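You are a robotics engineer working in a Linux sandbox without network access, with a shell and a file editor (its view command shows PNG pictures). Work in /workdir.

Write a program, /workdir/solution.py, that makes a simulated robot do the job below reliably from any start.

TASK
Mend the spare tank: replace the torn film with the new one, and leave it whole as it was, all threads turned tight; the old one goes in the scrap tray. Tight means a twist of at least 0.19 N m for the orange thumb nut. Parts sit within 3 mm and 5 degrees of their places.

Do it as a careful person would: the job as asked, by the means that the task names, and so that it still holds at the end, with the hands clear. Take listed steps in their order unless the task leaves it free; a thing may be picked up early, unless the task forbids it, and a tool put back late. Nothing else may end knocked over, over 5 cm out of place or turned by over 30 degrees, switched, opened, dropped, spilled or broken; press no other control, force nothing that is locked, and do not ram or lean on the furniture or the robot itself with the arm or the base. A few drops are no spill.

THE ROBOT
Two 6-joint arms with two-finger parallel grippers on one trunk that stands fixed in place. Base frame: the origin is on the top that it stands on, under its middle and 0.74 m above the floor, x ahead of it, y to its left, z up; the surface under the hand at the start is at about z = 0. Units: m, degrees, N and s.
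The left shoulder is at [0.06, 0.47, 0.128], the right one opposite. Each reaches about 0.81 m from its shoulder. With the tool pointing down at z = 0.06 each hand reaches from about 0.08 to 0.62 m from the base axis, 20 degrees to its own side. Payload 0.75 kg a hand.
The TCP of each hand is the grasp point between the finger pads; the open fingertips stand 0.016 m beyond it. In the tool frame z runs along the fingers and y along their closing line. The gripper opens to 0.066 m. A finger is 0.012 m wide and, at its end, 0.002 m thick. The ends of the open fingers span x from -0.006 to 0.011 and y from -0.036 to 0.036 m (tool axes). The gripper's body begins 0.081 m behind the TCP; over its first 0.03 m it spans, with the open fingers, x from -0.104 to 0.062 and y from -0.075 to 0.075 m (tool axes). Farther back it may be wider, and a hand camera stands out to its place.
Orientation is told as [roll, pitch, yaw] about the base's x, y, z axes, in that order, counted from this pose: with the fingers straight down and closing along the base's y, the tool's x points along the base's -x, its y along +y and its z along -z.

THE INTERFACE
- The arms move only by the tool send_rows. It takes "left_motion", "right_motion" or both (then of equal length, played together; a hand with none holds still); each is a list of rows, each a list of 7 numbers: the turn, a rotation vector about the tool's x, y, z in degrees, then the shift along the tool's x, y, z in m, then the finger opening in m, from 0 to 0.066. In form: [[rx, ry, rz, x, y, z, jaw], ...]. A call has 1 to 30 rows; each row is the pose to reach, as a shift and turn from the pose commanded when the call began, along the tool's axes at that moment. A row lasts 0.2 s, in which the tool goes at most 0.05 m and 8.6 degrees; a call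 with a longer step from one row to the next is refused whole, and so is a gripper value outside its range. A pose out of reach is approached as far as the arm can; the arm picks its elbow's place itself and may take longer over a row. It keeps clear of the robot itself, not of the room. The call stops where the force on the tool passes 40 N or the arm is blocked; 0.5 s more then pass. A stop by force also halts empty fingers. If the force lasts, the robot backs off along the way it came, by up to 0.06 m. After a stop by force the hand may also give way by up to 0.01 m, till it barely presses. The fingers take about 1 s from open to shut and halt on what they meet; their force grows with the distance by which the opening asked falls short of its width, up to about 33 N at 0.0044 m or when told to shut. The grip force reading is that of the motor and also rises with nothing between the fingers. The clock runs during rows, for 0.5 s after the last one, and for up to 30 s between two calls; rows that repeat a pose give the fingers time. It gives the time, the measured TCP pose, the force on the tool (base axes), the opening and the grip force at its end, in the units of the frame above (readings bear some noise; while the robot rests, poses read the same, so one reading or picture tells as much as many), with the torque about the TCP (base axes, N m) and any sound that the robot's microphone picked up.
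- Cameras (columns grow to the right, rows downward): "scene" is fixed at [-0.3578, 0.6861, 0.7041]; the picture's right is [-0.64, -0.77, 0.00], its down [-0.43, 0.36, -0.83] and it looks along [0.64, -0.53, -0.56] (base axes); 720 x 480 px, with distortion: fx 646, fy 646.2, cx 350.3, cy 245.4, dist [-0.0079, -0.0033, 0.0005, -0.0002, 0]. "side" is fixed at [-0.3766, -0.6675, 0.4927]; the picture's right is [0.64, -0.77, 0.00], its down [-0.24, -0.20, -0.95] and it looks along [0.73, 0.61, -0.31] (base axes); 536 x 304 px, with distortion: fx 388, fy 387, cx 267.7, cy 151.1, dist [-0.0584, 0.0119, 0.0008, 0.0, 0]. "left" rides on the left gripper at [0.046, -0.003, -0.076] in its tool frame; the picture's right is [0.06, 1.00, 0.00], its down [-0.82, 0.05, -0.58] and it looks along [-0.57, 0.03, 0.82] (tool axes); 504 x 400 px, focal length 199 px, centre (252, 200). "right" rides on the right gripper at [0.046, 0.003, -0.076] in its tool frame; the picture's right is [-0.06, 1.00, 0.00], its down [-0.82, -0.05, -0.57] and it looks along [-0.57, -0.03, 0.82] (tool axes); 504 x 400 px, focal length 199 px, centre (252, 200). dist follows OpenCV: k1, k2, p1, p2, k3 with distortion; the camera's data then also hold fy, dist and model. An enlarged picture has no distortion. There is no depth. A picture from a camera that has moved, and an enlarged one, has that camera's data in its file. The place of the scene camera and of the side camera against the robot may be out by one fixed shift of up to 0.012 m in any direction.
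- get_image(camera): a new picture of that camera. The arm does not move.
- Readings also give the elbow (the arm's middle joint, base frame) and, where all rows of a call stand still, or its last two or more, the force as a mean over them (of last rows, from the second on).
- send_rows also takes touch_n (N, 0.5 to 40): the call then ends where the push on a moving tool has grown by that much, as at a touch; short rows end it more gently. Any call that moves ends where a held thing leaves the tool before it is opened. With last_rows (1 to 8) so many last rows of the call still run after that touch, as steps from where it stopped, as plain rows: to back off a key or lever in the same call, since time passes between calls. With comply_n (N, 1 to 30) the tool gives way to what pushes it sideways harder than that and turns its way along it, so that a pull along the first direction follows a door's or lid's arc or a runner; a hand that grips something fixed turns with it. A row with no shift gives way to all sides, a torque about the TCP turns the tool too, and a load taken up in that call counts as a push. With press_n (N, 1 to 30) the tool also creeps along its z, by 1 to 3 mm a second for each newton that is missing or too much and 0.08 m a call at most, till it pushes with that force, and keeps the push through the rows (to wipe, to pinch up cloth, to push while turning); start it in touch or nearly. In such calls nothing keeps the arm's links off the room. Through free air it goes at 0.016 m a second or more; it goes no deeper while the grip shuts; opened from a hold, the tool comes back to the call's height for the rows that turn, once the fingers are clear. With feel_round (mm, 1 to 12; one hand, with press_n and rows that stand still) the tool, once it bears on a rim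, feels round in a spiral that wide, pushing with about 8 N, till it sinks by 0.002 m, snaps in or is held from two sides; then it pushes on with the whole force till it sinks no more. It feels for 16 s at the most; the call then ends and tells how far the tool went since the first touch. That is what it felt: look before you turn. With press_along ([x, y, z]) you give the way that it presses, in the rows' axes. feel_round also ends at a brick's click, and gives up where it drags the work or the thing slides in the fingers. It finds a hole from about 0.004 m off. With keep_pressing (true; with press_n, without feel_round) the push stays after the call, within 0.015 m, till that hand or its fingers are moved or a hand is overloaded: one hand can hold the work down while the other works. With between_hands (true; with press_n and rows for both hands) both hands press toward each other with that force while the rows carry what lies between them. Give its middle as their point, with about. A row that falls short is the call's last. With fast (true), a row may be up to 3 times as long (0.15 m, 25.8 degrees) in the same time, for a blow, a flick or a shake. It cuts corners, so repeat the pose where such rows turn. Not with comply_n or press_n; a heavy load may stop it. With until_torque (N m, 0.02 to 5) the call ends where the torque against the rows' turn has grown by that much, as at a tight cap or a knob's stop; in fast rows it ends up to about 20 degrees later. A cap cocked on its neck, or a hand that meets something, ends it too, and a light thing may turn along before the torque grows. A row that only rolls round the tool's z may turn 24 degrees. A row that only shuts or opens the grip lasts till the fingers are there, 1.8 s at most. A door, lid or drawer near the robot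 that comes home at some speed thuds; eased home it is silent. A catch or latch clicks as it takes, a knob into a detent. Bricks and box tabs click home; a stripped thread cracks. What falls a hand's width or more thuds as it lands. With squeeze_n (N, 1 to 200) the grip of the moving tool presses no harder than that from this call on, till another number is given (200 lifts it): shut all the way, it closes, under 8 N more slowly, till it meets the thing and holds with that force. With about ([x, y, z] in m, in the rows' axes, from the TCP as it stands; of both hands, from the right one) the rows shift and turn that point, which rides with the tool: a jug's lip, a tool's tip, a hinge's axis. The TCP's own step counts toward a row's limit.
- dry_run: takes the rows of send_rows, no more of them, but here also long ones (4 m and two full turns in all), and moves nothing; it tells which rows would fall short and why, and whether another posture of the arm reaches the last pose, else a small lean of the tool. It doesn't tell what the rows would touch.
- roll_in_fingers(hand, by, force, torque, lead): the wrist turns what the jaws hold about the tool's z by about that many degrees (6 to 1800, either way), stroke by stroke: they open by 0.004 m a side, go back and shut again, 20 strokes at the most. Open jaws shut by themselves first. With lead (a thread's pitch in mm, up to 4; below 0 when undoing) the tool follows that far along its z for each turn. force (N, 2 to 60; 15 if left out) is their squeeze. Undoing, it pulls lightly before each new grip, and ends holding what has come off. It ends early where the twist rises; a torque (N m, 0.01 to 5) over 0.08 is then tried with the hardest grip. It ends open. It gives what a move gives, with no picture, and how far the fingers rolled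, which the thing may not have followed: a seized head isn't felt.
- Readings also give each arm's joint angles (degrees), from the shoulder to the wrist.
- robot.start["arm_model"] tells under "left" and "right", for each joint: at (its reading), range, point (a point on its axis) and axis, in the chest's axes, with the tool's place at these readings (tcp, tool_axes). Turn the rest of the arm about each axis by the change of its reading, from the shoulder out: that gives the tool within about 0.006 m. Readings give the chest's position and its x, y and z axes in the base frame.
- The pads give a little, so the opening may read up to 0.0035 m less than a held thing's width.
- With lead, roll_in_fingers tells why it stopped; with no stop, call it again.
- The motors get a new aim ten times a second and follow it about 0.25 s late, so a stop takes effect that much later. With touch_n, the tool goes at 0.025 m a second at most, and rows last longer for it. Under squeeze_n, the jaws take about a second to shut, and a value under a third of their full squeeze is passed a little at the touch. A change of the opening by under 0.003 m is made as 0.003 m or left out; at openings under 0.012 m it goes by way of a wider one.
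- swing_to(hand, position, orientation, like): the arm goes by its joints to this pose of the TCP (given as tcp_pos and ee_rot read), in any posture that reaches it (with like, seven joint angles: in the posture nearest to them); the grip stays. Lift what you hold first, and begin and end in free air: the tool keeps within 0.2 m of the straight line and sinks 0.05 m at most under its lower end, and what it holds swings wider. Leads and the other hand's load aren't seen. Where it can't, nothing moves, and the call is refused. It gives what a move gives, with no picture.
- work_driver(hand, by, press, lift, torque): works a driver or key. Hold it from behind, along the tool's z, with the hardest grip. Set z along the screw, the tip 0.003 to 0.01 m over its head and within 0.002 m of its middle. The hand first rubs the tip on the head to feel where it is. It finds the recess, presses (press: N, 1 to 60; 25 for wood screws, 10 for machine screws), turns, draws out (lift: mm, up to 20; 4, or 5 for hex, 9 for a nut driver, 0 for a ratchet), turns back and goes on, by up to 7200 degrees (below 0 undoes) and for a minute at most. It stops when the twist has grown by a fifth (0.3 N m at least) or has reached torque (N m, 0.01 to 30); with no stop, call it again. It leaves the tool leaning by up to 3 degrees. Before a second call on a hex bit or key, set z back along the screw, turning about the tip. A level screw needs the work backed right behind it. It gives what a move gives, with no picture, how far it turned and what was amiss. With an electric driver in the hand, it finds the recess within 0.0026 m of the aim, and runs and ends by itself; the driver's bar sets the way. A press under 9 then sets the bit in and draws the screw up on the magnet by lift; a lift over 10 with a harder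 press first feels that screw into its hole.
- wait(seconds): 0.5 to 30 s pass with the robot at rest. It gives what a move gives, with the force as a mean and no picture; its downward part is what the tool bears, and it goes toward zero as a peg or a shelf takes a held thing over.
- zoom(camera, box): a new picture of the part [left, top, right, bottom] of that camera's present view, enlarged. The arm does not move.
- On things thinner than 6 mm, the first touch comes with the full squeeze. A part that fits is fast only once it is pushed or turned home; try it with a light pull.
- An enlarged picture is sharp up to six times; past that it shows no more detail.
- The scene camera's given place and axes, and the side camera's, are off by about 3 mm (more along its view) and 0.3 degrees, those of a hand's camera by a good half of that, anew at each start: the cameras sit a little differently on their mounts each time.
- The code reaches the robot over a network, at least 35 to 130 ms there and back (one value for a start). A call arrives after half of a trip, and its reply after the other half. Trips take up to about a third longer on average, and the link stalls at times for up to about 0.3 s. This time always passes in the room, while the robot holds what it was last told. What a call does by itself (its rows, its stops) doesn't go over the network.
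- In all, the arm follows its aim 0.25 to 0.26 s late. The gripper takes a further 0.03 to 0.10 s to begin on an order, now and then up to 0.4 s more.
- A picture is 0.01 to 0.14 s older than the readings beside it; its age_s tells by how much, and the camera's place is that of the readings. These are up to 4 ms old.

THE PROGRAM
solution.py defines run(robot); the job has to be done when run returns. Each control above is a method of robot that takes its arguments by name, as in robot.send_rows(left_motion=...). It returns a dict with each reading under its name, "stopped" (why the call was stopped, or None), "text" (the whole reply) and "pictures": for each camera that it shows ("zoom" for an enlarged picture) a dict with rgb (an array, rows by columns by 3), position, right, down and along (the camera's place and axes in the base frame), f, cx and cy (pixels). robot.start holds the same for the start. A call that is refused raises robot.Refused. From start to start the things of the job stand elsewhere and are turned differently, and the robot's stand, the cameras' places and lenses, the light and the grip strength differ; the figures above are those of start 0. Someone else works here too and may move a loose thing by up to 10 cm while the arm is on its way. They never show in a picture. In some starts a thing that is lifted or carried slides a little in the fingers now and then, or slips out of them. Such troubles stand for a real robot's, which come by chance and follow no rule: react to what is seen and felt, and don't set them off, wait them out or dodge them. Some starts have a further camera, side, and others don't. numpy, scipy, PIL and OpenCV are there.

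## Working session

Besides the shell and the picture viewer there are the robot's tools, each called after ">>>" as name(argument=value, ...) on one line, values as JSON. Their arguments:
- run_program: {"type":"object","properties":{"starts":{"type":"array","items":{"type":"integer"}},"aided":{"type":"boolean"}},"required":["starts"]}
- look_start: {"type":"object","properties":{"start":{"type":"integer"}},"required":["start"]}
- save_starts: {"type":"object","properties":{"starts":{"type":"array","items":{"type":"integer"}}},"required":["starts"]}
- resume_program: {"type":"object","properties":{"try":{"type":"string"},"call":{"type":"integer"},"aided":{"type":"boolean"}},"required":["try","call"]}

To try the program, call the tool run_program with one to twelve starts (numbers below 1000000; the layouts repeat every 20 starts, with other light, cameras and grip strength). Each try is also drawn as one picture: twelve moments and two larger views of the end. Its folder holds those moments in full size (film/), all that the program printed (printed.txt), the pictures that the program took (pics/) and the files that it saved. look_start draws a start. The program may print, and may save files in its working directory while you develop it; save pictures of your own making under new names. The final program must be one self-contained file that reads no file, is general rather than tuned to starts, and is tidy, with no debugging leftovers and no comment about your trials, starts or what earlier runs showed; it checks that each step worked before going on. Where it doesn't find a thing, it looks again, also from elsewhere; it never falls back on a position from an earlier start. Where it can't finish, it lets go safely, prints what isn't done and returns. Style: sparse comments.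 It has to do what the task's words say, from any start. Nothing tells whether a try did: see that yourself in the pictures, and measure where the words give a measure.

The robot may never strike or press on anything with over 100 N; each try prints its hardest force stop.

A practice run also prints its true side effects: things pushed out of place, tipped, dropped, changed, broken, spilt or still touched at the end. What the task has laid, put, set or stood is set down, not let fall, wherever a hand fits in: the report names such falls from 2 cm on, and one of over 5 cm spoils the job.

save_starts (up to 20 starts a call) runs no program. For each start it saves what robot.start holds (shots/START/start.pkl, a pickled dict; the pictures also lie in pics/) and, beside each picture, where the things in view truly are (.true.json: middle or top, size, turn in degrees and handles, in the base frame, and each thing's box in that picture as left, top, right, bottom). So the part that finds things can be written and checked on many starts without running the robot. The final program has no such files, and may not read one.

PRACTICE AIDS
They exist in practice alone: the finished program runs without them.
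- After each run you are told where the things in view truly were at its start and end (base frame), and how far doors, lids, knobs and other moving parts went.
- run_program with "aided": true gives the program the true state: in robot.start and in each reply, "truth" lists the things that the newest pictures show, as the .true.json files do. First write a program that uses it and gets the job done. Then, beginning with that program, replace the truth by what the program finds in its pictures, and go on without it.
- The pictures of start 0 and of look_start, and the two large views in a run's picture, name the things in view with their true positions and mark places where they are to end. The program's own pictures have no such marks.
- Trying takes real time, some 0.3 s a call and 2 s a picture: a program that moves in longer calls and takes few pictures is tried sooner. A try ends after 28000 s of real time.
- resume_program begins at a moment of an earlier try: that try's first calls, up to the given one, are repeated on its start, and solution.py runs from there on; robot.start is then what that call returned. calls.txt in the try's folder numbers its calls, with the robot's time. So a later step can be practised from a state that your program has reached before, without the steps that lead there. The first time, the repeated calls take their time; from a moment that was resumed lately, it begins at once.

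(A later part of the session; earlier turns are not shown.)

```bash
cd /workdir; cat dev/vision.py
```

```text
"""Mend the spare tank: nuts off, rim and gasket aside, torn film to scrap, then rebuild with the new film."""
from collections import namedtuple
from itertools import chain, islice, product

import cv2
import numpy as np
from scipy.linalg import block_diag
from scipy.spatial.transform import Rotation

# ---------------------------------------------------------------- poses

DOWN = np.diag([-1.0, 1.0, -1.0])


def pose(position=(0, 0, 0), rotation=np.eye(3)):
    T = np.eye(4)
    T[:3, :3] = rotation
    T[:3, 3] = position
    return T


def turn(x=0.0, y=0.0, z=0.0):
    return Rotation.from_euler('xyz', [x, y, z], degrees=True).as_matrix()


def flat(x, y, z=0.0, yaw=0.0):
    return pose((x, y, z), turn(z=yaw))


def inv(T):
    return pose(-T[:3, :3].T @ T[:3, 3], T[:3, :3].T)


def about(point, rotation):
    return pose(point) @ pose(rotation=rotation) @ pose(np.negative(point))


def apply(T, points):
    return np.asarray(points, float) @ T[:3, :3].T + T[:3, 3]


def rotvec(R):
    return Rotation.from_matrix(R).as_rotvec(degrees=True)


def rotmat(v):
    return Rotation.from_rotvec(v, degrees=True).as_matrix()


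def yaw_of(T):
    return float(np.degrees(np.arctan2(T[1, 0] - T[0, 1], T[0, 0] + T[1, 1])))


def tilt_of(T):
    return float(np.degrees(np.arccos(np.clip(T[2, 2], -1, 1))))


def tool_yaw(T):
    return yaw_of(T[:3, :3] @ DOWN)


def down(x, y, z, yaw=0.0):
    return pose((x, y, z), turn(z=yaw) @ DOWN)


def raised(T, by):
    return pose((0, 0, by)) @ T


def wrap(angle, period=360.0):
    return (angle + period / 2) % period - period / 2


def norm(v):
    return float(np.linalg.norm(v))


def unit(v):
    return v / (np.linalg.norm(v, axis=-1, keepdims=True) + 1e-12)


# ---------------------------------------------------------------- pictures

OTHER, ORANGE, RED, YELLOW, GREEN, WHITE, BLACK, GLOSSY, GREY, TABLE, SHEET, STEEL = range(12)


def ramp(x, lo, hi):
    return np.clip((x - lo) / (hi - lo), 0, 1)


def colour_scores(rgb):
    """Membership (0 to 1) of RGB values in each colour class, along a new last axis."""
    shape = rgb.shape[:-1]
    hsv = cv2.cvtColor(rgb.reshape(-1, 1, 3).astype(np.float32), cv2.COLOR_RGB2HSV).reshape(*shape, 3)
    h, s, v = hsv[..., 0], hsv[..., 1], hsv[..., 2]

    def hue(centre, full, none):
        return ramp(np.abs(wrap(h - centre)), none, full)

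    out = np.zeros(shape + (STEEL + 1,), np.float32)
    out[..., ORANGE] = hue(22, 9, 15) * ramp(s, 0.3, 0.5) * ramp(v, 45, 70)
    out[..., RED] = hue(-3, 10, 17) * ramp(s, 0.25, 0.45) * ramp(v, 35, 55)
    out[..., YELLOW] = hue(51, 11, 19) * ramp(s, 0.3, 0.5) * ramp(v, 35, 55)
    out[..., GREEN] = hue(132, 28, 42) * ramp(s, 0.18, 0.35) * ramp(v, 25, 45)
    out[..., WHITE] = ramp(s, 0.3, 0.2) * ramp(v, 70, 105)
    out[..., BLACK] = ramp(np.log(v + 1), 5.2, 4.0) * ramp(s * v, 40, 22)
    out[..., GLOSSY] = 0.3 * out[..., BLACK] + 0.7 * ramp(s, 0.3, 0.15)
    out[..., GREY] = ramp(s, 0.32, 0.22) * ramp(v, 45, 65)
    out[..., TABLE] = hue(210, 16, 28) * ramp(s, 0.15, 0.27) * ramp(v, 40, 60)
    out[..., SHEET] = ramp(s, 0.4, 0.28) * ramp(v, 60, 90)
    return out


class View:
    """One picture with its camera; `hidden` marks the pixels that the robot's own fingers cover."""

    def __init__(self, picture):
        self.rgb = np.asarray(picture['rgb'])[..., :3].astype(np.float32)
        self.f, self.centre = picture['f'], np.array([picture['cx'], picture['cy']]) - 0.5
        if picture.get('dist') is not None:
            K = np.array([[self.f, 0, self.centre[0]], [0, picture.get('fy', self.f), self.centre[1]], [0, 0, 1]])
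            square = K.copy()
            square[1, 1] = self.f
            self.rgb = cv2.undistort(self.rgb, K, np.array(picture['dist'], float), None, square)
        self.eye = np.array(picture['position'], float)
        self.axes = Rotation.from_matrix([picture['right'], picture['down'], picture['along']]).as_matrix()
        self.size = np.array(self.rgb.shape[1::-1])
        self.hidden = np.zeros(self.rgb.shape[:2], np.uint8)
        self.smooth = cv2.GaussianBlur(self.rgb, (0, 0), 0.6)

    def move(self, motion):
        self.eye, self.axes = apply(motion, self.eye), self.axes @ motion[:3, :3].T

    def project(self, points):
        q = (np.asarray(points, float) - self.eye) @ self.axes.T
        return q[..., :2] / np.maximum(q[..., 2:], 1e-4) * self.f + self.centre

    def depth(self, points):
        return (np.asarray(points, float) - self.eye) @ self.axes[2]

    def rays(self, pixels):
        q = (np.asarray(pixels, float) - self.centre) / self.f
        return q @ self.axes[:2] + self.axes[2]

    def shows(self, pixels, margin=0.0):
        ok = np.all((pixels >= margin) & (pixels <= self.size - 1 - margin), axis=-1)
        ij = np.clip(np.round(pixels), 0, self.size - 1).astype(int)
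        return ok & (self.hidden[ij[..., 1], ij[..., 0]] == 0)

    def sample(self, pixels):
        grid = pixels.reshape(len(pixels), -1, 2).astype(np.float32)
        out = cv2.remap(self.smooth, grid, None, cv2.INTER_LINEAR, borderMode=cv2.BORDER_REPLICATE)
        return out.reshape(pixels.shape[:-1] + (3,))

    def hide(self, shape, T):
        pixels = np.indices(self.hidden.shape).reshape(2, -1)[::-1].T
        hit = np.isfinite(cast(self.eye, self.rays(pixels), [(shape, T)])[0]).reshape(self.hidden.shape)
        self.hidden |= cv2.dilate(np.uint8(hit), np.ones((7, 7), np.uint8))

    def colour_at(self, points, colour):
        """How far each point of a grid shows in that colour; 0 where the point is out of sight."""
        pixels = self.project(points)
        return colour_scores(self.sample(pixels))[..., colour] * (self.shows(pixels) & (self.depth(points) > 0.02))


# ---------------------------------------------------------------- shapes


class Shape:
    """A rigid part made of coloured boxes and upright cylinders (sizes in mm), with points along its edges.

    An edge point holds its place, its direction, the way to the axis of its rounding, a radius and a colour.
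    """

    def __init__(self):
        self.boxes, self.cylinders, self.edges = [], [], np.zeros((0, 11))

    def line(self, a, b, colour, inset=(0, 0, 0), radius=0.0, spacing=0.002):
        n = max(2, int(norm(b - a) / spacing))
        points = a + (b - a) * ((np.arange(n) + 0.5) / n)[:, None]
        self.edges = np.vstack([self.edges, np.c_[points, np.tile([*unit(b - a), *inset, radius, colour], (n, 1))]])

    def box(self, xs, ys, zs, colour, rounding=0.0, spacing=0.002):
        ends = np.sort([xs, ys, zs], axis=1).T / 1000.0
        self.boxes.append([*ends.ravel(), colour])
        for axis, i, j in np.ndindex(3, 2, 2):
            (a, b), inset = ends.copy(), np.zeros(3)
            for other, k in (((axis + 1) % 3, i), ((axis + 2) % 3, j)):
                a[other] = b[other] = ends[k, other]
                inset[other] = (1 - 2 * k) * rounding / 1000
            self.line(a, b, colour, inset, spacing=spacing)
        return self

    def frame(self, outer, inner, zs, colour, spacing=0.002):
        for s in (-1, 1):
            self.box((s * inner[0], s * outer[0]), (-outer[1], outer[1]), zs, colour, spacing=spacing)
            self.box((-inner[0], inner[0]), (s * inner[1], s * outer[1]), zs, colour, spacing=spacing)
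        return self

    def cylinder(self, x, y, r, zs, colour):
        x, y, r, z0, z1 = np.array([x, y, r, *zs]) / 1000.0
        self.cylinders.append([x, y, r, z0, z1, colour])
        a = np.linspace(0, 2 * np.pi, max(24, int(4000 * r)), endpoint=False)
        for z, side in ((z0, -1), (z1, 1)):
            rows = np.broadcast_arrays(x + r * np.cos(a), y + r * np.sin(a), z, -np.sin(a), np.cos(a), *[0] * 5, colour)
            self.edges = np.vstack([self.edges, np.transpose(rows)])
            self.line(np.array([x, y, z0]), np.array([x, y, z1]), colour, radius=side * r, spacing=0.0015)
        return self

    def bounds(self):
        points, radius = self.edges[:, :3], np.abs(self.edges[:, 9:10]) * (1, 1, 0)
        return (points - radius).min(0), (points + radius).max(0)

    def gap(self, points):
        """How near the points come to the shape, in its own axes."""
        outside = [np.maximum(box[:3] - points, points - box[3:6]) for box in self.boxes]
        for x, y, r, z0, z1, _ in self.cylinders:
            outside.append(np.c_[np.linalg.norm(points[:, :2] - (x, y), axis=1) - r, z0 - points[:, 2], points[:, 2] - z1])
        return np.linalg.norm(np.maximum(outside, 0), axis=-1).min()

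    def cast(self, eye, rays):
        """Depth and colour at which each ray first meets the shape, in the shape's own axes."""
        rays = np.where(np.abs(rays) < 1e-9, 1e-9, rays)
        depths, colours = [], []
        for box in self.boxes:
            a, b = (box[:3] - eye) / rays, (box[3:6] - eye) / rays
            near, far = np.minimum(a, b).max(1), np.maximum(a, b).min(1)
            depths.append(np.where((near < far) & (near > 0), near, np.inf))
            colours.append(box[6])
        for x, y, r, z0, z1, colour in self.cylinders:
            o = eye[:2] - (x, y)
            qa, qb = (rays[:, :2] ** 2).sum(1), rays[:, :2] @ o
            root = np.sqrt(np.maximum(qb ** 2 - qa * (o @ o - r * r), 0))
            a, b = (z0 - eye[2]) / rays[:, 2], (z1 - eye[2]) / rays[:, 2]
            near = np.maximum((-qb - root) / qa, np.minimum(a, b))
            far = np.minimum((-qb + root) / qa, np.maximum(a, b))
            depths.append(np.where((near < far) & (near > 0), near, np.inf))
            colours.append(colour)
        depths = np.array(depths)
        return depths.min(0), np.array(colours, int)[depths.argmin(0)]


class Part:
    """A shape with its pose, and the doubt in that pose (mm and degrees) as a covariance."""

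    def __init__(self, name, shape, T, doubt=(0.01,) * 6):
        self.name, self.shape = name, shape
        self.set(T, doubt)

    def set(self, T, doubt):
        self.T, self.cov = T, np.diag(np.square(doubt, dtype=float))

    def loosen(self, doubt):
        self.cov = self.cov + np.diag(np.square(doubt))

    def lowest(self):
        return apply(self.T, self.shape.edges[:, :3])[:, 2].min()


def cast(eye, rays, bodies):
    """Depth and colour of the first of the (shape, pose) bodies along each ray."""
    depth, colour = np.full(len(rays), np.inf), np.full(len(rays), OTHER)
    for shape, T in bodies:
        d, c = shape.cast(apply(inv(T), eye), rays @ T[:3, :3])
        first = d < depth
        depth[first], colour[first] = d[first], c[first]
    return depth, colour


def outline(view, bodies):
    """Edge points that should show as a change of colour: place, normal, colour inside and outside, and body."""
    rows = np.vstack([np.c_[apply(T, s.edges[:, :3]), s.edges[:, 3:6] @ T[:3, :3].T, s.edges[:, 6:9] @ T[:3, :3].T,
                            s.edges[:, 9:], [i] * len(s.edges)] for i, (s, T) in enumerate(bodies)])
    rows = rows[(view.depth(rows[:, :3]) > 0.02) & view.shows(view.project(rows[:, :3]), 3)]
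    inset, own, owner = rows[:, 6:9], rows[:, 10].astype(int), rows[:, 11].astype(int)
    across = unit(np.cross(rows[:, 3:6], rows[:, :3] - view.eye))
    points = rows[:, :3] + rows[:, 9:10] * across
    pixels, depth = view.project(points), view.depth(points)
    along = view.project(points + 1e-4 * rows[:, 3:6]) - pixels
    normals = unit(along[:, ::-1] * (1, -1))
    (da, ca), (db, cb) = (cast(view.eye, view.rays(pixels + s * 0.1 * normals), bodies) for s in (-1, 1))
    slack = 0.001 + depth / view.f
    a_is_own = (ca == own) & (np.abs(da - depth) < slack) & (db > depth - slack)
    b_is_own = (cb == own) & (np.abs(db - depth) < slack) & (da > depth - slack)
    keep = (ca != cb) & (a_is_own | b_is_own) & (np.linalg.norm(along, axis=1) > 0.3e-4 * view.f / depth)
    for s, colour in ((-1, ca), (1, cb)):
        keep[keep] = cast(view.eye, view.rays((pixels + s * 1.5 * normals)[keep]), bodies)[1] == colour[keep]
    points += inset - across * (np.sign((across * inset).sum(1)) * np.linalg.norm(inset, axis=1) / 2 ** 0.5)[:, None]
    beyond = np.where(b_is_own, ca, cb)
    # Steel mirrors its surroundings, so its edge is where the colour behind it ends.
    steel = own == STEEL
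    normals[b_is_own != steel] *= -1
    inside = np.where(steel, np.where(beyond == OTHER, TABLE, beyond), own)
    outside = np.where(steel | (beyond == STEEL), OTHER, beyond)
    return points[keep], normals[keep], inside[keep], outside[keep], owner[keep]


def find_edges(view, points, normals, inside, outside, reach):
    """Search along each normal for the expected change of colour; gives the pixels found and their quality."""
    pixels = view.project(points)
    steps = np.arange(-reach - 3, reach + 3.01, 0.5)
    line = pixels[:, None] + steps[None, :, None] * normals[:, None]
    side = normals[:, None, ::-1] * (1, -1)
    profile = (view.sample(line) + view.sample(line + side) + view.sample(line - side)) / 3
    scores = colour_scores(profile)
    n = np.arange(len(points))
    own, beyond = scores[n, :, inside], scores[n, :, outside]
    beyond[outside == OTHER] = 1.0
    strength = np.linalg.norm(profile[:, 7:-3] - profile[:, 3:-7], axis=2)
    colours = ramp(np.maximum(own[:, :-10], own[:, 2:-8]) - np.minimum(own[:, 10:], own[:, 8:-2]), 0.05, 0.6)
    colours *= 0.4 + 0.6 * beyond[:, 10:]
    # A glossy black face may show in any shade, and a grey lip may border on shadow.
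    glossy = ((inside == GLOSSY) | (outside == GLOSSY))[:, None]
    shadow = (inside == GREY)[:, None] & ((profile[:, 3:-7] - profile[:, 7:-3]).sum(2) > 0)
    colours = np.maximum(colours, 0.5 * (glossy | shadow)) * view.shows(line[:, 5:-5])
    peak = np.zeros(strength.shape, bool)
    peak[:, 1:-1] = (strength[:, 1:-1] >= strength[:, :-2]) & (strength[:, 1:-1] > strength[:, 2:])
    quality = colours * ramp(strength, 5, 30) * peak
    offsets = steps[5:-5]
    best = np.clip((quality * np.exp(-0.5 * (offsets / reach) ** 2)).argmax(1), 1, len(offsets) - 2)
    a, b, c = strength[n, best - 1], strength[n, best], strength[n, best + 1]
    shift = offsets[best] + 0.5 * np.clip(0.5 * (a - c) / np.minimum(a - 2 * b + c, -1e-6), -0.5, 0.5)
    return pixels + shift[:, None] * normals, quality[n, best]


def search(view, parts, sought, span, step, yaws=(0.0,)):
    """The level motion, from a grid, that best lays the outline of the sought parts on the picture."""
    points, normals, inside, _, owner = outline(view, [(p.shape, p.T) for p in parts])
    pick = np.flatnonzero(np.array([p in sought for p in parts])[owner] & (inside != TABLE))
    if len(pick) < 6:
        return np.eye(4)
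    pick = pick[::1 + len(pick) // 400]
    points, normals, inside = points[pick], normals[pick], inside[pick]
    grid = np.arange(-round(span / step), round(span / step) + 1) * step
    middle = points.mean(0)
    turns = [about(middle, turn(z=yaw)) for yaw in yaws]
    motions = np.array([pose((x, y, 0)) @ T for T in turns for x in grid for y in grid])
    gap = max(1.0, step * view.f / np.median(view.depth(points)))
    maps = cv2.GaussianBlur(colour_scores(view.smooth), (0, 0), gap)
    pixels = view.project(np.einsum('mij,nj->mni', motions[:, :3, :3], points) + motions[:, None, :3, 3])
    a, b = (np.clip(np.round(pixels + s * gap * normals), 0, view.size - 1).astype(int) for s in (-1, 1))
    change = maps[a[..., 1], a[..., 0], inside] - maps[b[..., 1], b[..., 0], inside]
    total = (change * view.shows(pixels) * np.where(inside >= BLACK, 0.3, 1.0)).sum(1)
    total *= 1 - 0.05 * np.linalg.norm(motions[:, :3, :3] @ middle + motions[:, :3, 3] - middle, axis=1) / span
    return motions[total.argmax()] if total.max() > 0 else np.eye(4)


class Fit:
    """Lays the edges of the parts on pictures from one place, moving each part as far as its doubt allows.

    With an arm, its camera may be off as well. `reaches` are the search distances in mm, round by round;
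    `first` gives some parts, or under the arm all that it does not hold, a motion to begin with.
    """

    def __init__(self, views, parts, reaches=(4, 2, 1, 1), arm=None, first=None, edges=outline):
        self.views, self.parts, self.arm = views, list(parts), arm
        self.movers = self.parts + [arm] * bool(arm)
        self.held = [bool(arm) and p is arm.held for p in self.movers]
        self.pivots = np.array([(arm if held else p).T[:3, 3] for p, held in zip(self.movers, self.held)])
        self.x = np.zeros((len(self.movers), 6))
        for i, mover in enumerate(self.movers):
            M = (first or {}).get(mover, np.eye(4))
            self.x[i] = *(apply(M, self.pivots[i]) - self.pivots[i]) * 1000, *rotvec(M[:3, :3])
        self.prior = block_diag(*[np.linalg.inv(p.cov) for p in self.movers])
        for reach in reaches:
            found = [self.match(view, reach, edges) for view in views]
            for step in range(5):
                self.improve(found, 0.6 ** (step + 1))

    def motion(self, i):
        return pose(self.x[i, :3] / 1000) @ about(self.pivots[i], rotmat(self.x[i, 3:]))

    def apparent(self, i):
        return self.motion(-1) @ self.motion(i) if self.arm and not self.held[i] else self.motion(i)

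    def match(self, view, reach, edges):
        motions = [self.apparent(i) for i in range(len(self.parts))]
        points, normals, inside, outside, owner = edges(view, [(p.shape, M @ p.T) for p, M in zip(self.parts, motions)])
        found = []
        for i in np.unique(owner):
            own = owner == i
            scale = view.f / 1000 / np.median(view.depth(points[own]))
            pixels = round(float(np.clip(reach * scale, 2, 60)))
            seen, quality = find_edges(view, points[own], normals[own], inside[own], outside[own], pixels)
            found.append((i, apply(inv(motions[i]), points[own]), normals[own], seen, quality, pixels, scale))
        return found

    def improve(self, found, tightness):
        self.H, g = self.prior.copy(), -self.prior @ self.x.ravel()
        self.matched, self.expected = np.zeros((2, len(self.parts)), int)
        for view, matches in zip(self.views, found):
            for i, points, normals, seen, quality, pixels, scale in matches:
                P = apply(self.apparent(i), points)
                now = view.project(P)
                error = ((seen - now) * normals).sum(1)
                lean = (normals * (now - view.centre)).sum(1, keepdims=True) / view.f
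                slope = (normals @ view.axes[:2] - lean * view.axes[2]) * (view.f / view.depth(P))[:, None]
                movers = [i] + [len(self.parts)] * (bool(self.arm) and not self.held[i])
                levers = [P - self.pivots[k] - self.x[k, :3] / 1000 for k in movers]
                J = np.hstack([np.c_[slope / 1000, np.radians(np.cross(lever, slope))] for lever in levers])
                noise = max(0.6, 0.12 * scale, pixels * tightness)
                weight = quality * (quality > 0.25) / (1 + (error / noise) ** 2) ** 2 / (2.5 * noise) ** 2
                columns = (6 * np.array(movers)[:, None] + np.arange(6)).ravel()
                self.H[np.ix_(columns, columns)] += J.T @ (J * weight[:, None])
                g[columns] += J.T @ (weight * error)
                self.matched[i] += ((quality > 0.25) & (np.abs(error) < max(1.0, 0.4 * scale))).sum()
                self.expected[i] += len(P)
        self.x += np.linalg.solve(self.H, g).reshape(-1, 6)

    def count(self, *parts):
        return sum(self.matched[self.parts.index(p)] for p in parts)

    def share(self, *parts):
        """The share of these parts' edges that lie where the pictures show them."""
        return self.count(*parts) / max(1, sum(self.expected[self.parts.index(p)] for p in parts))

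    def accept(self):
        back = inv(self.motion(-1)) if self.arm else np.eye(4)
        cov = np.linalg.inv(self.H)
        for i, mover in enumerate(self.movers):
            mover.cov = cov[6 * i:6 * i + 6, 6 * i:6 * i + 6]
            if mover is self.arm:
                mover.correct(back)
            elif self.held[i]:
                self.arm.hold = inv(self.arm.T) @ self.motion(i) @ mover.T
            else:
                mover.T = self.motion(i) @ mover.T
        for view in self.views:
            view.move(back)


CELL = 0.004


def level_grid(centre, half, z=0.0):
    xs, ys = (c + CELL * np.arange(-round(h / CELL), round(h / CELL) + 1) for c, h in zip(centre, half))
    return np.stack(np.broadcast_arrays(xs[None, :], ys[:, None], z), axis=-1)


def spot(views, bodies, colours, near, within, yaws, keep=3, on_table=False, floor=0.0):
    """The likeliest places of a level group of bodies, by their coloured faces: [(score, pose), ...]."""
    half = 0.025 + max(np.linalg.norm(apply(T, shape.edges[:, :3])[:, :2], axis=1).max() for shape, T in bodies)
    plan, eye = level_grid((0, 0), (half, half)), np.array([0, 0, 10.0])
    depth, colour = (a.reshape(plan.shape[:2]) for a in cast(eye, plan.reshape(-1, 3) - eye, bodies))
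    middle, total = (len(plan) - 1) / 2, 0.0
    for c in colours:
        mask = np.float32(colour == c)
        ring = cv2.dilate(mask, np.ones((9, 9))) - cv2.dilate(mask, np.ones((3, 3)))
        kernel = mask / mask.sum() - ring / ring.sum()
        heights = floor + eye[2] * (1 - np.array([1, depth.min()] if on_table else [np.median(depth[colour == c])]))
        image = np.inf
        for grid in (level_grid(near, np.add(within, half), z) for z in heights):
            image = np.minimum(image, np.mean([v.colour_at(grid, c) - on_table * v.colour_at(grid, TABLE) for v in views], axis=0))
        turned = (cv2.warpAffine(kernel, cv2.getRotationMatrix2D((middle, middle), -yaw, 1), mask.shape) for yaw in yaws)
        total = total + np.array([cv2.filter2D(np.float32(image), -1, k, borderType=cv2.BORDER_CONSTANT) for k in turned])
    best = total.max(0) / (len(colours) + on_table) * np.all(np.abs(grid[..., :2] - near) <= within, axis=-1)
    found = []
    for _ in range(keep):
        at = np.unravel_index(best.argmax(), best.shape)
        found.append((float(best[at]), flat(*grid[at][:2], floor, yaws[total[:, at[0], at[1]].argmax()])))
        best[np.linalg.norm(grid - grid[at], axis=-1) < 0.6 * half] = 0
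    return found
```

```bash
cd /workdir; cat dev/parts.py dev/hand.py
```

```text
# ---------------------------------------------------------------- the things (mm; x across the tank, y along it)

OUTER, INNER = (56, 83), (41, 68)
CORNERS = [(-1, -1), (1, -1), (1, 1), (-1, 1)]


def film_shape(colour):
    shape = Shape().frame(OUTER, INNER, (0, 4), colour).box((-41, 41), (-68, 68), (1.5, 2), SHEET)
    for s in (-1, 1):
        shape.box((-15, 15), (s * 87, s * 99), (0, 20), colour, 1.5).box((-15, 15), (s * 83, s * 88), (0, 4), colour)
    return shape


OLD_FILM, NEW_FILM = film_shape(YELLOW), film_shape(GREEN)
GASKET = Shape().frame(OUTER, INNER, (0, 3), RED)
RIM = Shape().frame(OUTER, INNER, (0, 19.99), BLACK).frame(OUTER, INNER, (19.99, 20), GLOSSY, 0.004)
NUT = Shape().cylinder(0, 0, 13.3, (5, 15), ORANGE).cylinder(0, 0, 6, (0, 5), ORANGE).cylinder(0, 0, 3.2, (-0.01, 15.01), STEEL)
PLATE = Shape().frame(OUTER, INNER, (7.99, 8), STEEL)
STOPS = Shape()
for sx, sy in CORNERS:
    PLATE.cylinder(sx * 48.5, sy * 75.5, 3, (8, 47.3), STEEL).cylinder(sx * 48.5, sy * 75.5, 2.2, (47.3, 48), STEEL)
    RIM.cylinder(sx * 48.5, sy * 75.5, 4, (20, 20.01), BLACK)
    STOPS.box((sx * 28, sx * 72.5), (sy * 83.7, sy * 99.4), (0, 7), WHITE, 1.0)
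    STOPS.box((sx * 56.7, sx * 72.5), (sy * 50, sy * 84.7), (0, 7), WHITE, 1.0)
for sx in (-1, 1):
    GASKET.box((sx * 60, sx * 72), (-15, 15), (0, 18), RED, 1.5).box((sx * 56, sx * 61), (-15, 15), (0, 3), RED)
TRAY = Shape().frame((90, 130), (86, 126), (0, 30), GREY).box((-88, 88), (-128, 128), (0, 4), GREY)
TRAY.edges = Shape().box((-90, 90), (-130, 130), (0, 30), GREY, spacing=0.004).edges
LEAFLET = Shape().box((0, 305), (-210, 210), (-2, 0), WHITE, spacing=0.005)
LEAFLET_FOOT = Shape().box((0, 30), (-210, 210), (0, 2), WHITE, spacing=0.02)
LEAFLET_SLOPE = pose(rotation=turn(y=-60.2))
KEEP_CLEAR = Shape().box((-90, 90), (-120, 120), (0, 50), OTHER, spacing=0.05)
GROUND = Shape().box((-2000, 2000), (-2000, 2000), (-10, 0), TABLE, spacing=9)
COLOURS = {OLD_FILM: YELLOW, NEW_FILM: GREEN, GASKET: RED, RIM: GLOSSY, NUT: ORANGE, TRAY: GREY}
SYMMETRY = {OLD_FILM: (0, 180), NEW_FILM: (0, 180), NUT: range(0, 360, 45)}

# How each thing is taken: the tool's poses on it, the opening before and in the grip, and its play there (tool axes).
Grip = namedtuple('Grip', 'holds jaw width play')
FILM_GRIP = Grip([down(0, s * 0.093, 0.022, yaw) for s in (-1, 1) for yaw in (0, 180)], 0.028, 0.012, (2, 0.3, 2, 2, 3, 0.7))
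GRIPS = {
    OLD_FILM: FILM_GRIP,
    NEW_FILM: FILM_GRIP,
    GASKET: FILM_GRIP._replace(holds=[down(s * 0.066, 0, 0.021, yaw) for s in (-1, 1) for yaw in (-90, 90)]),
    RIM: Grip([down(sx * 0.0485, sy * 0.026, 0.021, -90 * sy) for sx, sy in CORNERS], 0.03, 0.015, (2, 0.4, 2, 3, 3, 0.7)),
    NUT: Grip([down(0, 0, 0.019, yaw) for yaw in range(0, 360, 30)], 0.04, 0.026, (2, 0.3, 1.5, 0.7, 3, 0.1)),
}
KNOB = np.array([0, 0, 0.01])


def nut_resting(tilt):
    """A nut on the table with its top leaning toward x and its knob's middle over the origin."""
    s, c = np.sin(np.radians(tilt)), np.cos(np.radians(tilt))
    return pose((0, 0, max(0.0133 * s + 0.005 * abs(c), 0.006 * s + 0.01 * c)), turn(y=tilt)) @ pose(-KNOB)


# ---------------------------------------------------------------- the fingers as their camera sees them

# Outline of one shut finger in the tool frame: the tip's two corners, then round the blade and its knuckle.
FINGER = np.array([[8.4, -0.1, 15.5], [-1.9, -0.2, 15.5], [-26.6, 6.8, -51.7], [-38, 12, -63], [-12, 2, -75],
                   [11, 39, -69], [29, 22, -54], [31, 18, -52], [19.2, 22.2, -35.5]]) / 1000


def finger(T, opening, side):
    return apply(T, (FINGER + (0, opening / 2, 0)) * (1, side, 1))


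def hide_fingers(view, T, opening):
    for side in (-1, 1):
        polygon = np.clip(view.project(finger(T, opening, side)), -2e4, 2e4)
        cv2.fillPoly(view.hidden, [np.round(polygon).astype(np.int32)], 1)
    grow = 2 * round(view.f / 90) + 1
    view.hidden = cv2.dilate(view.hidden, np.ones((grow, grow), np.uint8))


def finger_edges(view, bodies):
    opening, T = bodies[0]
    points, normals = [], []
    for side in (-1, 1):
        corners = finger(T, opening, side)
        middle = view.project(0.35 * (corners[0] + corners[1]) + 0.15 * (corners[2] + corners[-1]))
        for a, b, start, end in ((0, 1, 0.15, 0.85), (1, 2, 0.03, 0.45), (0, -1, 0.03, 0.4)):
            line = corners[a] + (corners[b] - corners[a]) * np.linspace(start, end, 30)[:, None]
            first, last = view.project(line[[0, -1]])
            normal = unit(last - first)[::-1] * (1, -1)
            points += list(line)
            normals += [normal * np.sign(normal @ (first - middle))] * len(line)
    seen = view.shows(view.project(points), 4)
    return np.array(points)[seen], np.array(normals)[seen], *(np.full(seen.sum(), v) for v in (BLACK, OTHER, 0))
```

```bash
cd /workdir; cat dev/arm.py dev/room.py
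```

```text
# ---------------------------------------------------------------- the arms

JOINTS = [0, 1, 3, 4, 5, 6]
WIDE = 0.066
DEAD_BAND = np.array([0.3, 0.66, 0.36, 0.1, 0.03, 0.24])
SCATTER = np.array([0.08, 0.09, 0.12, 0.11, 0.16, 0.11])
DROOP = np.array([0, 150, 150, 0, 0, 0])


class Chain:
    """An arm's kinematics in the base frame; joint angles in degrees."""

    def __init__(self, model, chest):
        self.at = np.array(model['at'])[JOINTS]
        self.range = np.array(model['range'])[JOINTS]
        self.points = apply(chest, np.array(model['point'])[JOINTS])
        self.axes = unit(np.array(model['axis'])[JOINTS]) @ chest[:3, :3].T
        self.tool = chest @ pose(model['tcp'], Rotation.from_matrix(np.array(model['tool_axes']).T).as_matrix())

    def forward(self, q):
        T, axes, points = np.eye(4), [], []
        for R, axis, point in zip(rotmat(self.axes * (q - self.at)[:, None]), self.axes, self.points):
            axes.append(T[:3, :3] @ axis)
            points.append(apply(T, point))
            T = T @ pose(point - R @ point, R)
        T = T @ self.tool
        return T, np.c_[np.cross(axes, T[:3, 3] - np.array(points)) * np.pi / 180, axes].T

    def inverse(self, goal, q):
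        q = np.array(q, float)
        for _ in range(40):
            T, J = self.forward(q)
            error = np.r_[goal[:3, 3] - T[:3, 3], rotvec(goal[:3, :3] @ T[:3, :3].T)]
            step = np.linalg.lstsq(J, error, rcond=None)[0]
            q += step / max(1.0, np.abs(step).max() / 15)
            if np.abs(step).max() < 1e-3:
                break
        return q


class Arm:
    """One arm. Each joint droops, and trails its command by a dead band, which every motion here takes up first.

    A Kalman filter follows what is left of the joints' sag and the commanded pose, which cannot be read.
    """

    def __init__(self, robot, side):
        self.robot, self.side = robot, side
        start = robot.start
        chest = pose(start['chest position'], Rotation.from_matrix(np.array(start['chest axes']).T).as_matrix())
        self.chain = Chain(start['arm_model'][side], chest)
        self.bias, self.cov = np.eye(4), np.diag([25.0] * 3 + [9.0] * 3)
        self.held, self.hold, self.calibrated = None, np.eye(4), False
        self.sag, self.way, self.filter = np.zeros(6), np.zeros(6), np.eye(12) * 0.05
        self.read(start)
        self.anchor(self.aim(self.q), 0.004, 0.7)
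        self.jaw = min(self.opening, WIDE)
        self.sign = 1 if side == 'left' else -1
        axes = [[0.0595 * self.sign, 0.9982, 0], [-0.8165, 0.0487 * self.sign, -0.575], [-0.574, 0.034 * self.sign, 0.818]]
        self.mount = pose((0.046, -0.003 * self.sign, -0.076), Rotation.from_matrix(np.transpose(axes)).as_matrix())

    @property
    def T(self):
        """Where the tool is: its readings, with the offset that its camera last found."""
        return self.offset(self.raw, self.bias)

    def offset(self, T, bias):
        """The pose shifted and turned on the spot by a bias, which swings round with the shoulder."""
        H = flat(0, 0, 0, self.heading(T))
        bias = H @ bias @ inv(H)
        return pose(T[:3, 3] + bias[:3, 3], bias[:3, :3] @ T[:3, :3])

    def read(self, reply):
        self.raw = pose(reply[self.side + '_tcp_pos'], turn(*reply[self.side + '_ee_rot']) @ DOWN)
        self.q = self.chain.inverse(self.raw, np.array(reply[self.side + '_joint angles'])[JOINTS])
        self.opening = reply[self.side + '_opening']
        self.torque = reply[self.side + '_wrist_torque'][2]
        if self.held:
            self.held.T = self.T @ self.hold

    def correct(self, motion):
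        T, H = motion @ self.T, flat(0, 0, 0, self.heading(self.raw))
        self.bias = inv(H) @ pose(T[:3, 3] - self.raw[:3, 3], T[:3, :3] @ self.raw[:3, :3].T) @ H
        if self.held:
            self.held.T = T @ self.hold

    def heading(self, T):
        x, y = T[:2, 3] - self.chain.points[0, :2]
        return np.degrees(np.arctan2(y, x))

    def twist(self, T):
        """The wrist's turn from the middle of its range."""
        return wrap(tool_yaw(T) - self.heading(T))

    def spare(self, T):
        """How far the pose is from the ends of the arm's reach (m) and of the wrist's bend and turn."""
        shoulder, elbow, wrist = self.chain.points[[1, 2, 4]]
        out = apply(T @ inv(self.chain.tool), wrist) - shoulder
        upper, fore, span, level = norm(elbow - shoulder), norm(wrist - elbow), norm(out), norm(out[:2])
        slope = np.arctan2(out[2], level) - np.arccos(np.clip((fore ** 2 + span ** 2 - upper ** 2) / (2 * fore * span), -1, 1))
        bend = np.degrees(np.arccos(np.clip(np.r_[unit(out[:2]) * np.cos(slope), np.sin(slope)] @ T[:3, 2], -1, 1)))
        near = min(level, norm(T[:2, 3] - shoulder[:2]))
        return min(upper + fore - span, near - 0.16, (bend - 25) / 300, (122 - bend) / 300, (172 - abs(self.twist(T))) / 1000)

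    def swing(self, A, B):
        """The change of yaw from A to B, the way that the wrist can go."""
        return self.heading(B) + self.twist(B) - self.heading(A) - self.twist(A)

    def blend(self, A, B, share):
        spin = self.swing(A, B)
        lean = rotvec(A[:3, :3].T @ turn(z=-spin) @ B[:3, :3])
        return pose(A[:3, 3] + (B - A)[:3, 3] * share, turn(z=spin * share) @ A[:3, :3] @ rotmat(lean * share))

    def between(self, A, B, step, angle=5.5):
        """Poses from A (left out) to B that slow down at the end."""
        turning = abs(self.swing(A, B)) + np.degrees(norm((B - A)[:3, 2]))
        steps = np.r_[np.ones(int(max(norm((B - A)[:3, 3]) / step, turning / angle) + 0.1)), 0.55, 0.25, 0.1]
        return [self.blend(A, B, share) for share in np.cumsum(steps) / steps.sum()]

    def joints(self, T, near):
        return self.chain.inverse(self.offset(T, pose(-self.bias[:3, 3], self.bias[:3, :3].T)), near)

    def aim(self, q):
        return self.chain.forward(q + self.way * DEAD_BAND + DROOP * self.chain.forward(q)[1][2] + self.sag)[0]

    def anchor(self, command, metres, degrees):
        self.command = command
        self.filter = block_diag(self.filter[:6, :6], np.eye(3) * metres ** 2, np.eye(3) * degrees ** 2)

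    def learn(self, wanted, travel):
        change = np.eye(12)
        change[6:9, 9:] = np.radians(np.cross(travel, np.eye(3)))
        P = change @ self.filter @ change.T + np.diag([0.002 + 0.05 * norm(travel)] * 6 + [0] * 6)
        H = np.c_[-np.eye(6), np.linalg.inv(self.chain.forward(self.q)[1])]
        gain = P @ H.T @ np.linalg.inv(H @ P @ H.T + np.diag(SCATTER ** 2 + (self.way == 0)))
        x = gain @ np.clip(self.q - wanted, -2, 2)
        self.sag, self.filter = self.sag + x[:6], P - gain @ H @ P
        self.command = pose(self.command[:3, 3] + x[6:9], rotmat(x[9:]) @ self.command[:3, :3])

    def send(self, rows, **options):
        """Play rows, each a pose relative to the commanded one and an opening; gives why they were stopped."""
        before, self.jaw = self.raw, rows[-1][1]
        numbers = [[float(v) for v in (*rotvec(T[:3, :3]), *T[:3, 3], jaw)] for T, jaw in rows]
        reply = self.robot.send_rows(**{self.side + '_motion': numbers}, **options)
        self.read(reply)
        travel, turned = norm(self.raw[:3, 3] - before[:3, 3]), abs(wrap(tool_yaw(self.raw) - tool_yaw(before)))
        self.cov = self.cov + np.diag([0.02 + 40 * travel + 0.01 * turned] * 3 + [2 * travel + 0.002 * turned] * 3)
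        stopped = reply['stopped'] or ('out of reach' if 'out of reach' in reply['text'] else None)
        if stopped:
            self.anchor(self.aim(self.q), 0.004, 0.7)
        else:
            self.command = self.command @ pose(numbers[-1][3:6], rotmat(numbers[-1][:3]))
        return stopped

    def follow(self, path, jaw=None, free=True, **options):
        """Go through the poses, one a row; gives why the motion was stopped, or None."""
        jaw = self.jaw if jaw is None else jaw
        for first in range(0, len(path), 30):
            origin, q, last, rows = self.command, self.q, self.q.copy(), []
            for T in path[first:first + 30]:
                q = self.joints(T, q)
                moves = np.abs(q - last) > 0.03
                self.way[moves], last[moves] = np.sign(q - last)[moves], q[moves]
                rows.append((inv(origin) @ self.aim(q), jaw))
            stopped = self.send(rows, **options)
            if stopped:
                return stopped
            if free and first + 30 >= len(path):
                self.learn(q, self.command[:3, 3] - origin[:3, 3])
        return None

    def move(self, goal, jaw=None, step=0.03, **options):
        return self.follow(self.between(self.T, goal, step), jaw, **options)

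    def miss(self, goal):
        """How far the tool is from the goal; a degree counts as 0.002 m."""
        return max(norm(goal[:3, 3] - self.T[:3, 3]), 0.002 * norm(rotvec(goal[:3, :3].T @ self.T[:3, :3])))

    def settle(self, goal, within, jaw=None, step=0.03):
        """Move through free air until the readings agree with the goal."""
        for _ in range(4):
            stopped = self.move(goal, jaw, step)
            if stopped or self.miss(goal) < within:
                return stopped
        return None

    def grip(self, jaw):
        return self.send([(np.eye(4), jaw)] * 2)

    def spin(self, start, steps, pace=23.5, **options):
        """Wrist turns from a pose, anticlockwise as seen from above, each with its opening: [(degrees, opening), ...]."""
        self.way[:] = 0
        origin = inv(self.command) @ self.aim(self.joints(start, self.q))
        rows, at, jaw = [], 0.0, None
        for by, opening in steps:
            n = int(np.ceil(abs(by) / pace))
            rows += [(origin @ flat(0, 0, 0, -at - by * k / n), opening) for k in range(opening == jaw, n + 1)]
            at, jaw = at + by, opening
        return self.send(rows, **options)

    def picture(self, box=None):
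        if box is None:
            view = View(self.robot.get_image(camera=self.side)['pictures'][self.side])
        else:
            view = View(self.robot.zoom(camera=self.side, box=[int(v) for v in box])['pictures']['zoom'])
        camera = self.T @ self.mount
        view.eye, view.axes = camera[:3, 3], camera[:3, :3].T
        return view

    def look(self, box=None):
        view = self.picture(box)
        hide_fingers(view, self.T, self.opening)
        return view

    def calibrate(self):
        """Find how the camera sits on its mount, from the open fingertips in its picture."""
        fingers = Part('fingers', self.opening, self.T, (3, 3, 3, 0.2, 0.2, 0.2))
        fit = Fit([self.picture((140, 110, 364, 288))], [fingers], (5, 3, 1, 1), edges=finger_edges)
        self.calibrated = fit.share(fingers) > 0.7
        if self.calibrated:
            self.mount = inv(self.T) @ inv(fit.motion(0)) @ self.T @ self.mount


class Camera:
    """A fixed camera, whose given place is corrected against the tank."""
    held = None

    def __init__(self, robot, name):
        self.robot, self.name, self.motion = robot, name, np.eye(4)
        self.first = View(robot.start['pictures'][name])
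        self.T, self.cov = pose(self.first.eye), np.diag([100.0] * 3 + [0.16] * 3)

    def correct(self, motion):
        self.motion = motion @ self.motion

    def look(self):
        view = View(self.robot.get_image(camera=self.name)['pictures'][self.name])
        view.move(self.motion)
        return view


# ---------------------------------------------------------------- room to move


def ring(low, high, z):
    """Points round a level rectangle."""
    xs, ys = (np.linspace(a, b, 2 + int((b - a) / 0.025)) for a, b in zip(low[:2], high[:2]))
    return np.array([(x, y, z) for x in xs for y in ys if x in xs[[0, -1]] or y in ys[[0, -1]]])


GRIPPER = np.vstack([ring((-x0, -y), (x1, y), z) for x0, x1, y, z in (
    (0.007, 0.011, 0.022, 0.016), (0.03, 0.03, 0.056, -0.05), (0.025, 0.025, 0.075, -0.07), (0, 0.062, 0.013, -0.065),
    (0, 0.062, 0.013, -0.1), (0.104, 0, 0.032, -0.09), (0.104, 0, 0.032, -0.13), (0.035, 0.035, 0.035, -0.2))])


def blades(opening):
    """Points on the ends of both fingers."""
    return np.array([(x, side * (opening / 2 + y), 0.016 - h) for h in (0, 0.008, 0.016, 0.028) for side in (-1, 1)
                     for x in np.linspace(-0.003 - 0.37 * h, 0.009 + 0.21 * h, 4) for y in (0, 0.002 + 0.42 * h)])


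# The robot's own camera pole and arm bases, as capsules: two ends and a radius.
CAPSULES = [((0.004, 0, 0.09), (-0.18, 0, 0.6), 0.019), ((0, 0, 0), (0, 0, 0.075), 0.036), ((0, 0, 0), (0, 0, 0.025), 0.055),
            ((0.06, 0.47, 0), (0.06, 0.47, 0.15), 0.07), ((0.06, -0.47, 0), (0.06, -0.47, 0.15), 0.07)]
PLAN = level_grid((0.3, 0.0), (0.55, 0.75))


class Room:
    """What stands higher than the hands travel, and where the table is bare."""

    def __init__(self):
        self.leaflet, self.wall = None, np.inf
        self.bare = np.zeros(PLAN.shape[:2], np.uint8)

    def add_table(self, view):
        bare = np.uint8(cv2.blur(view.colour_at(PLAN, TABLE), (3, 3)) > 0.5)
        self.bare |= cv2.erode(bare, np.ones((3, 3), np.uint8))

    def clearance(self, poses, load=None):
        """For each pose, how near (m) the gripper and its load (a shape and its pose in the tool) come to anything."""
        points = GRIPPER
        if load:
            low, high = load[0].bounds()
            points = np.vstack([points, apply(load[1], ring(low, high, 0)), apply(load[1], ring(low, high, high[2]))])
        poses = np.asarray(poses)
        P = np.einsum('mij,nj->mni', poses[:, :3, :3], points) + poses[:, None, :3, 3]
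        gaps = [self.wall - P[..., 0]]
        for a, b, radius in CAPSULES:
            along, Q = np.subtract(b, a), P - a
            gaps.append(np.linalg.norm(Q - np.clip(Q @ along / (along @ along), 0, 1)[..., None] * along, axis=-1) - radius)
        if self.leaflet:
            Q, (low, high) = apply(inv(self.leaflet.T), P), LEAFLET.bounds()
            top = apply(self.leaflet.T, high)[2]
            gaps.append(np.max([Q[..., 2], np.abs(Q[..., 1]) - high[1], P[..., 2] - top], axis=0))
        return np.min(gaps, axis=(0, 2))

    def ease(self, arm, poses, load=None):
        """The least margin (m) that these poses leave, in room and in reach."""
        return min(self.clearance(poses, load).min(), *(arm.spare(T) for T in poses))

    def route(self, arm, goal):
        """The poses to pass on a short, clear way to the goal; None if there is none."""
        load, start = arm.held and (arm.held.shape, arm.hold), arm.T
        wanted = min(0.03, self.clearance([start, goal], load).min() - 0.002)
        reach = min(0.01, arm.spare(start), arm.spare(goal)) - 0.005
        ways = [[goal]]
        for share in (0.5, 0.0, 1.0):
            half = arm.blend(start, goal, share)
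            for dx, dy in np.mgrid[-0.24:0.25:0.04, -0.24:0.25:0.04].reshape(2, -1).T:
                via = pose((start[:3, 3] + goal[:3, 3]) / 2 + (dx, dy, 0), half[:3, :3])
                ways.append([via, goal])
        ways += [[raised(start, h - start[2, 3]), raised(goal, h - goal[2, 3]), goal] for h in (0.2, 0.3)]
        ways.sort(key=lambda way: np.linalg.norm(np.diff([T[:3, 3] for T in [start] + way], axis=0), axis=1).sum()
                  + 0.01 * len(way))
        best, margin = None, min(0.005, wanted)
        for way in ways:
            poses = [T for A, B in zip([start] + way, way) for T in arm.between(A, B, 0.02, 10)]
            if all(arm.spare(T) > reach for T in poses):
                gap = self.clearance(poses, load).min()
                if gap >= wanted:
                    return way
                if gap > margin:
                    best, margin = way, gap
        return best

    def places(self, shape, taken, margin):
        """Points on the bare table with room for the shape, beside the (shape, pose) bodies that have theirs."""
        bare = self.bare.copy()
        for other, T in taken:
            corners = (apply(T, ring(*other.bounds(), 0))[:, :2] - PLAN[0, 0, :2]) / CELL
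            cv2.fillConvexPoly(bare, cv2.convexHull(np.int32(np.round(corners))), 0)
        size = 2 * np.int32((shape.bounds()[1][1::-1] + margin) / CELL) + 1
        return PLAN[::2, ::2][cv2.erode(bare, np.ones(size, np.uint8), borderValue=0)[::2, ::2] > 0]
```

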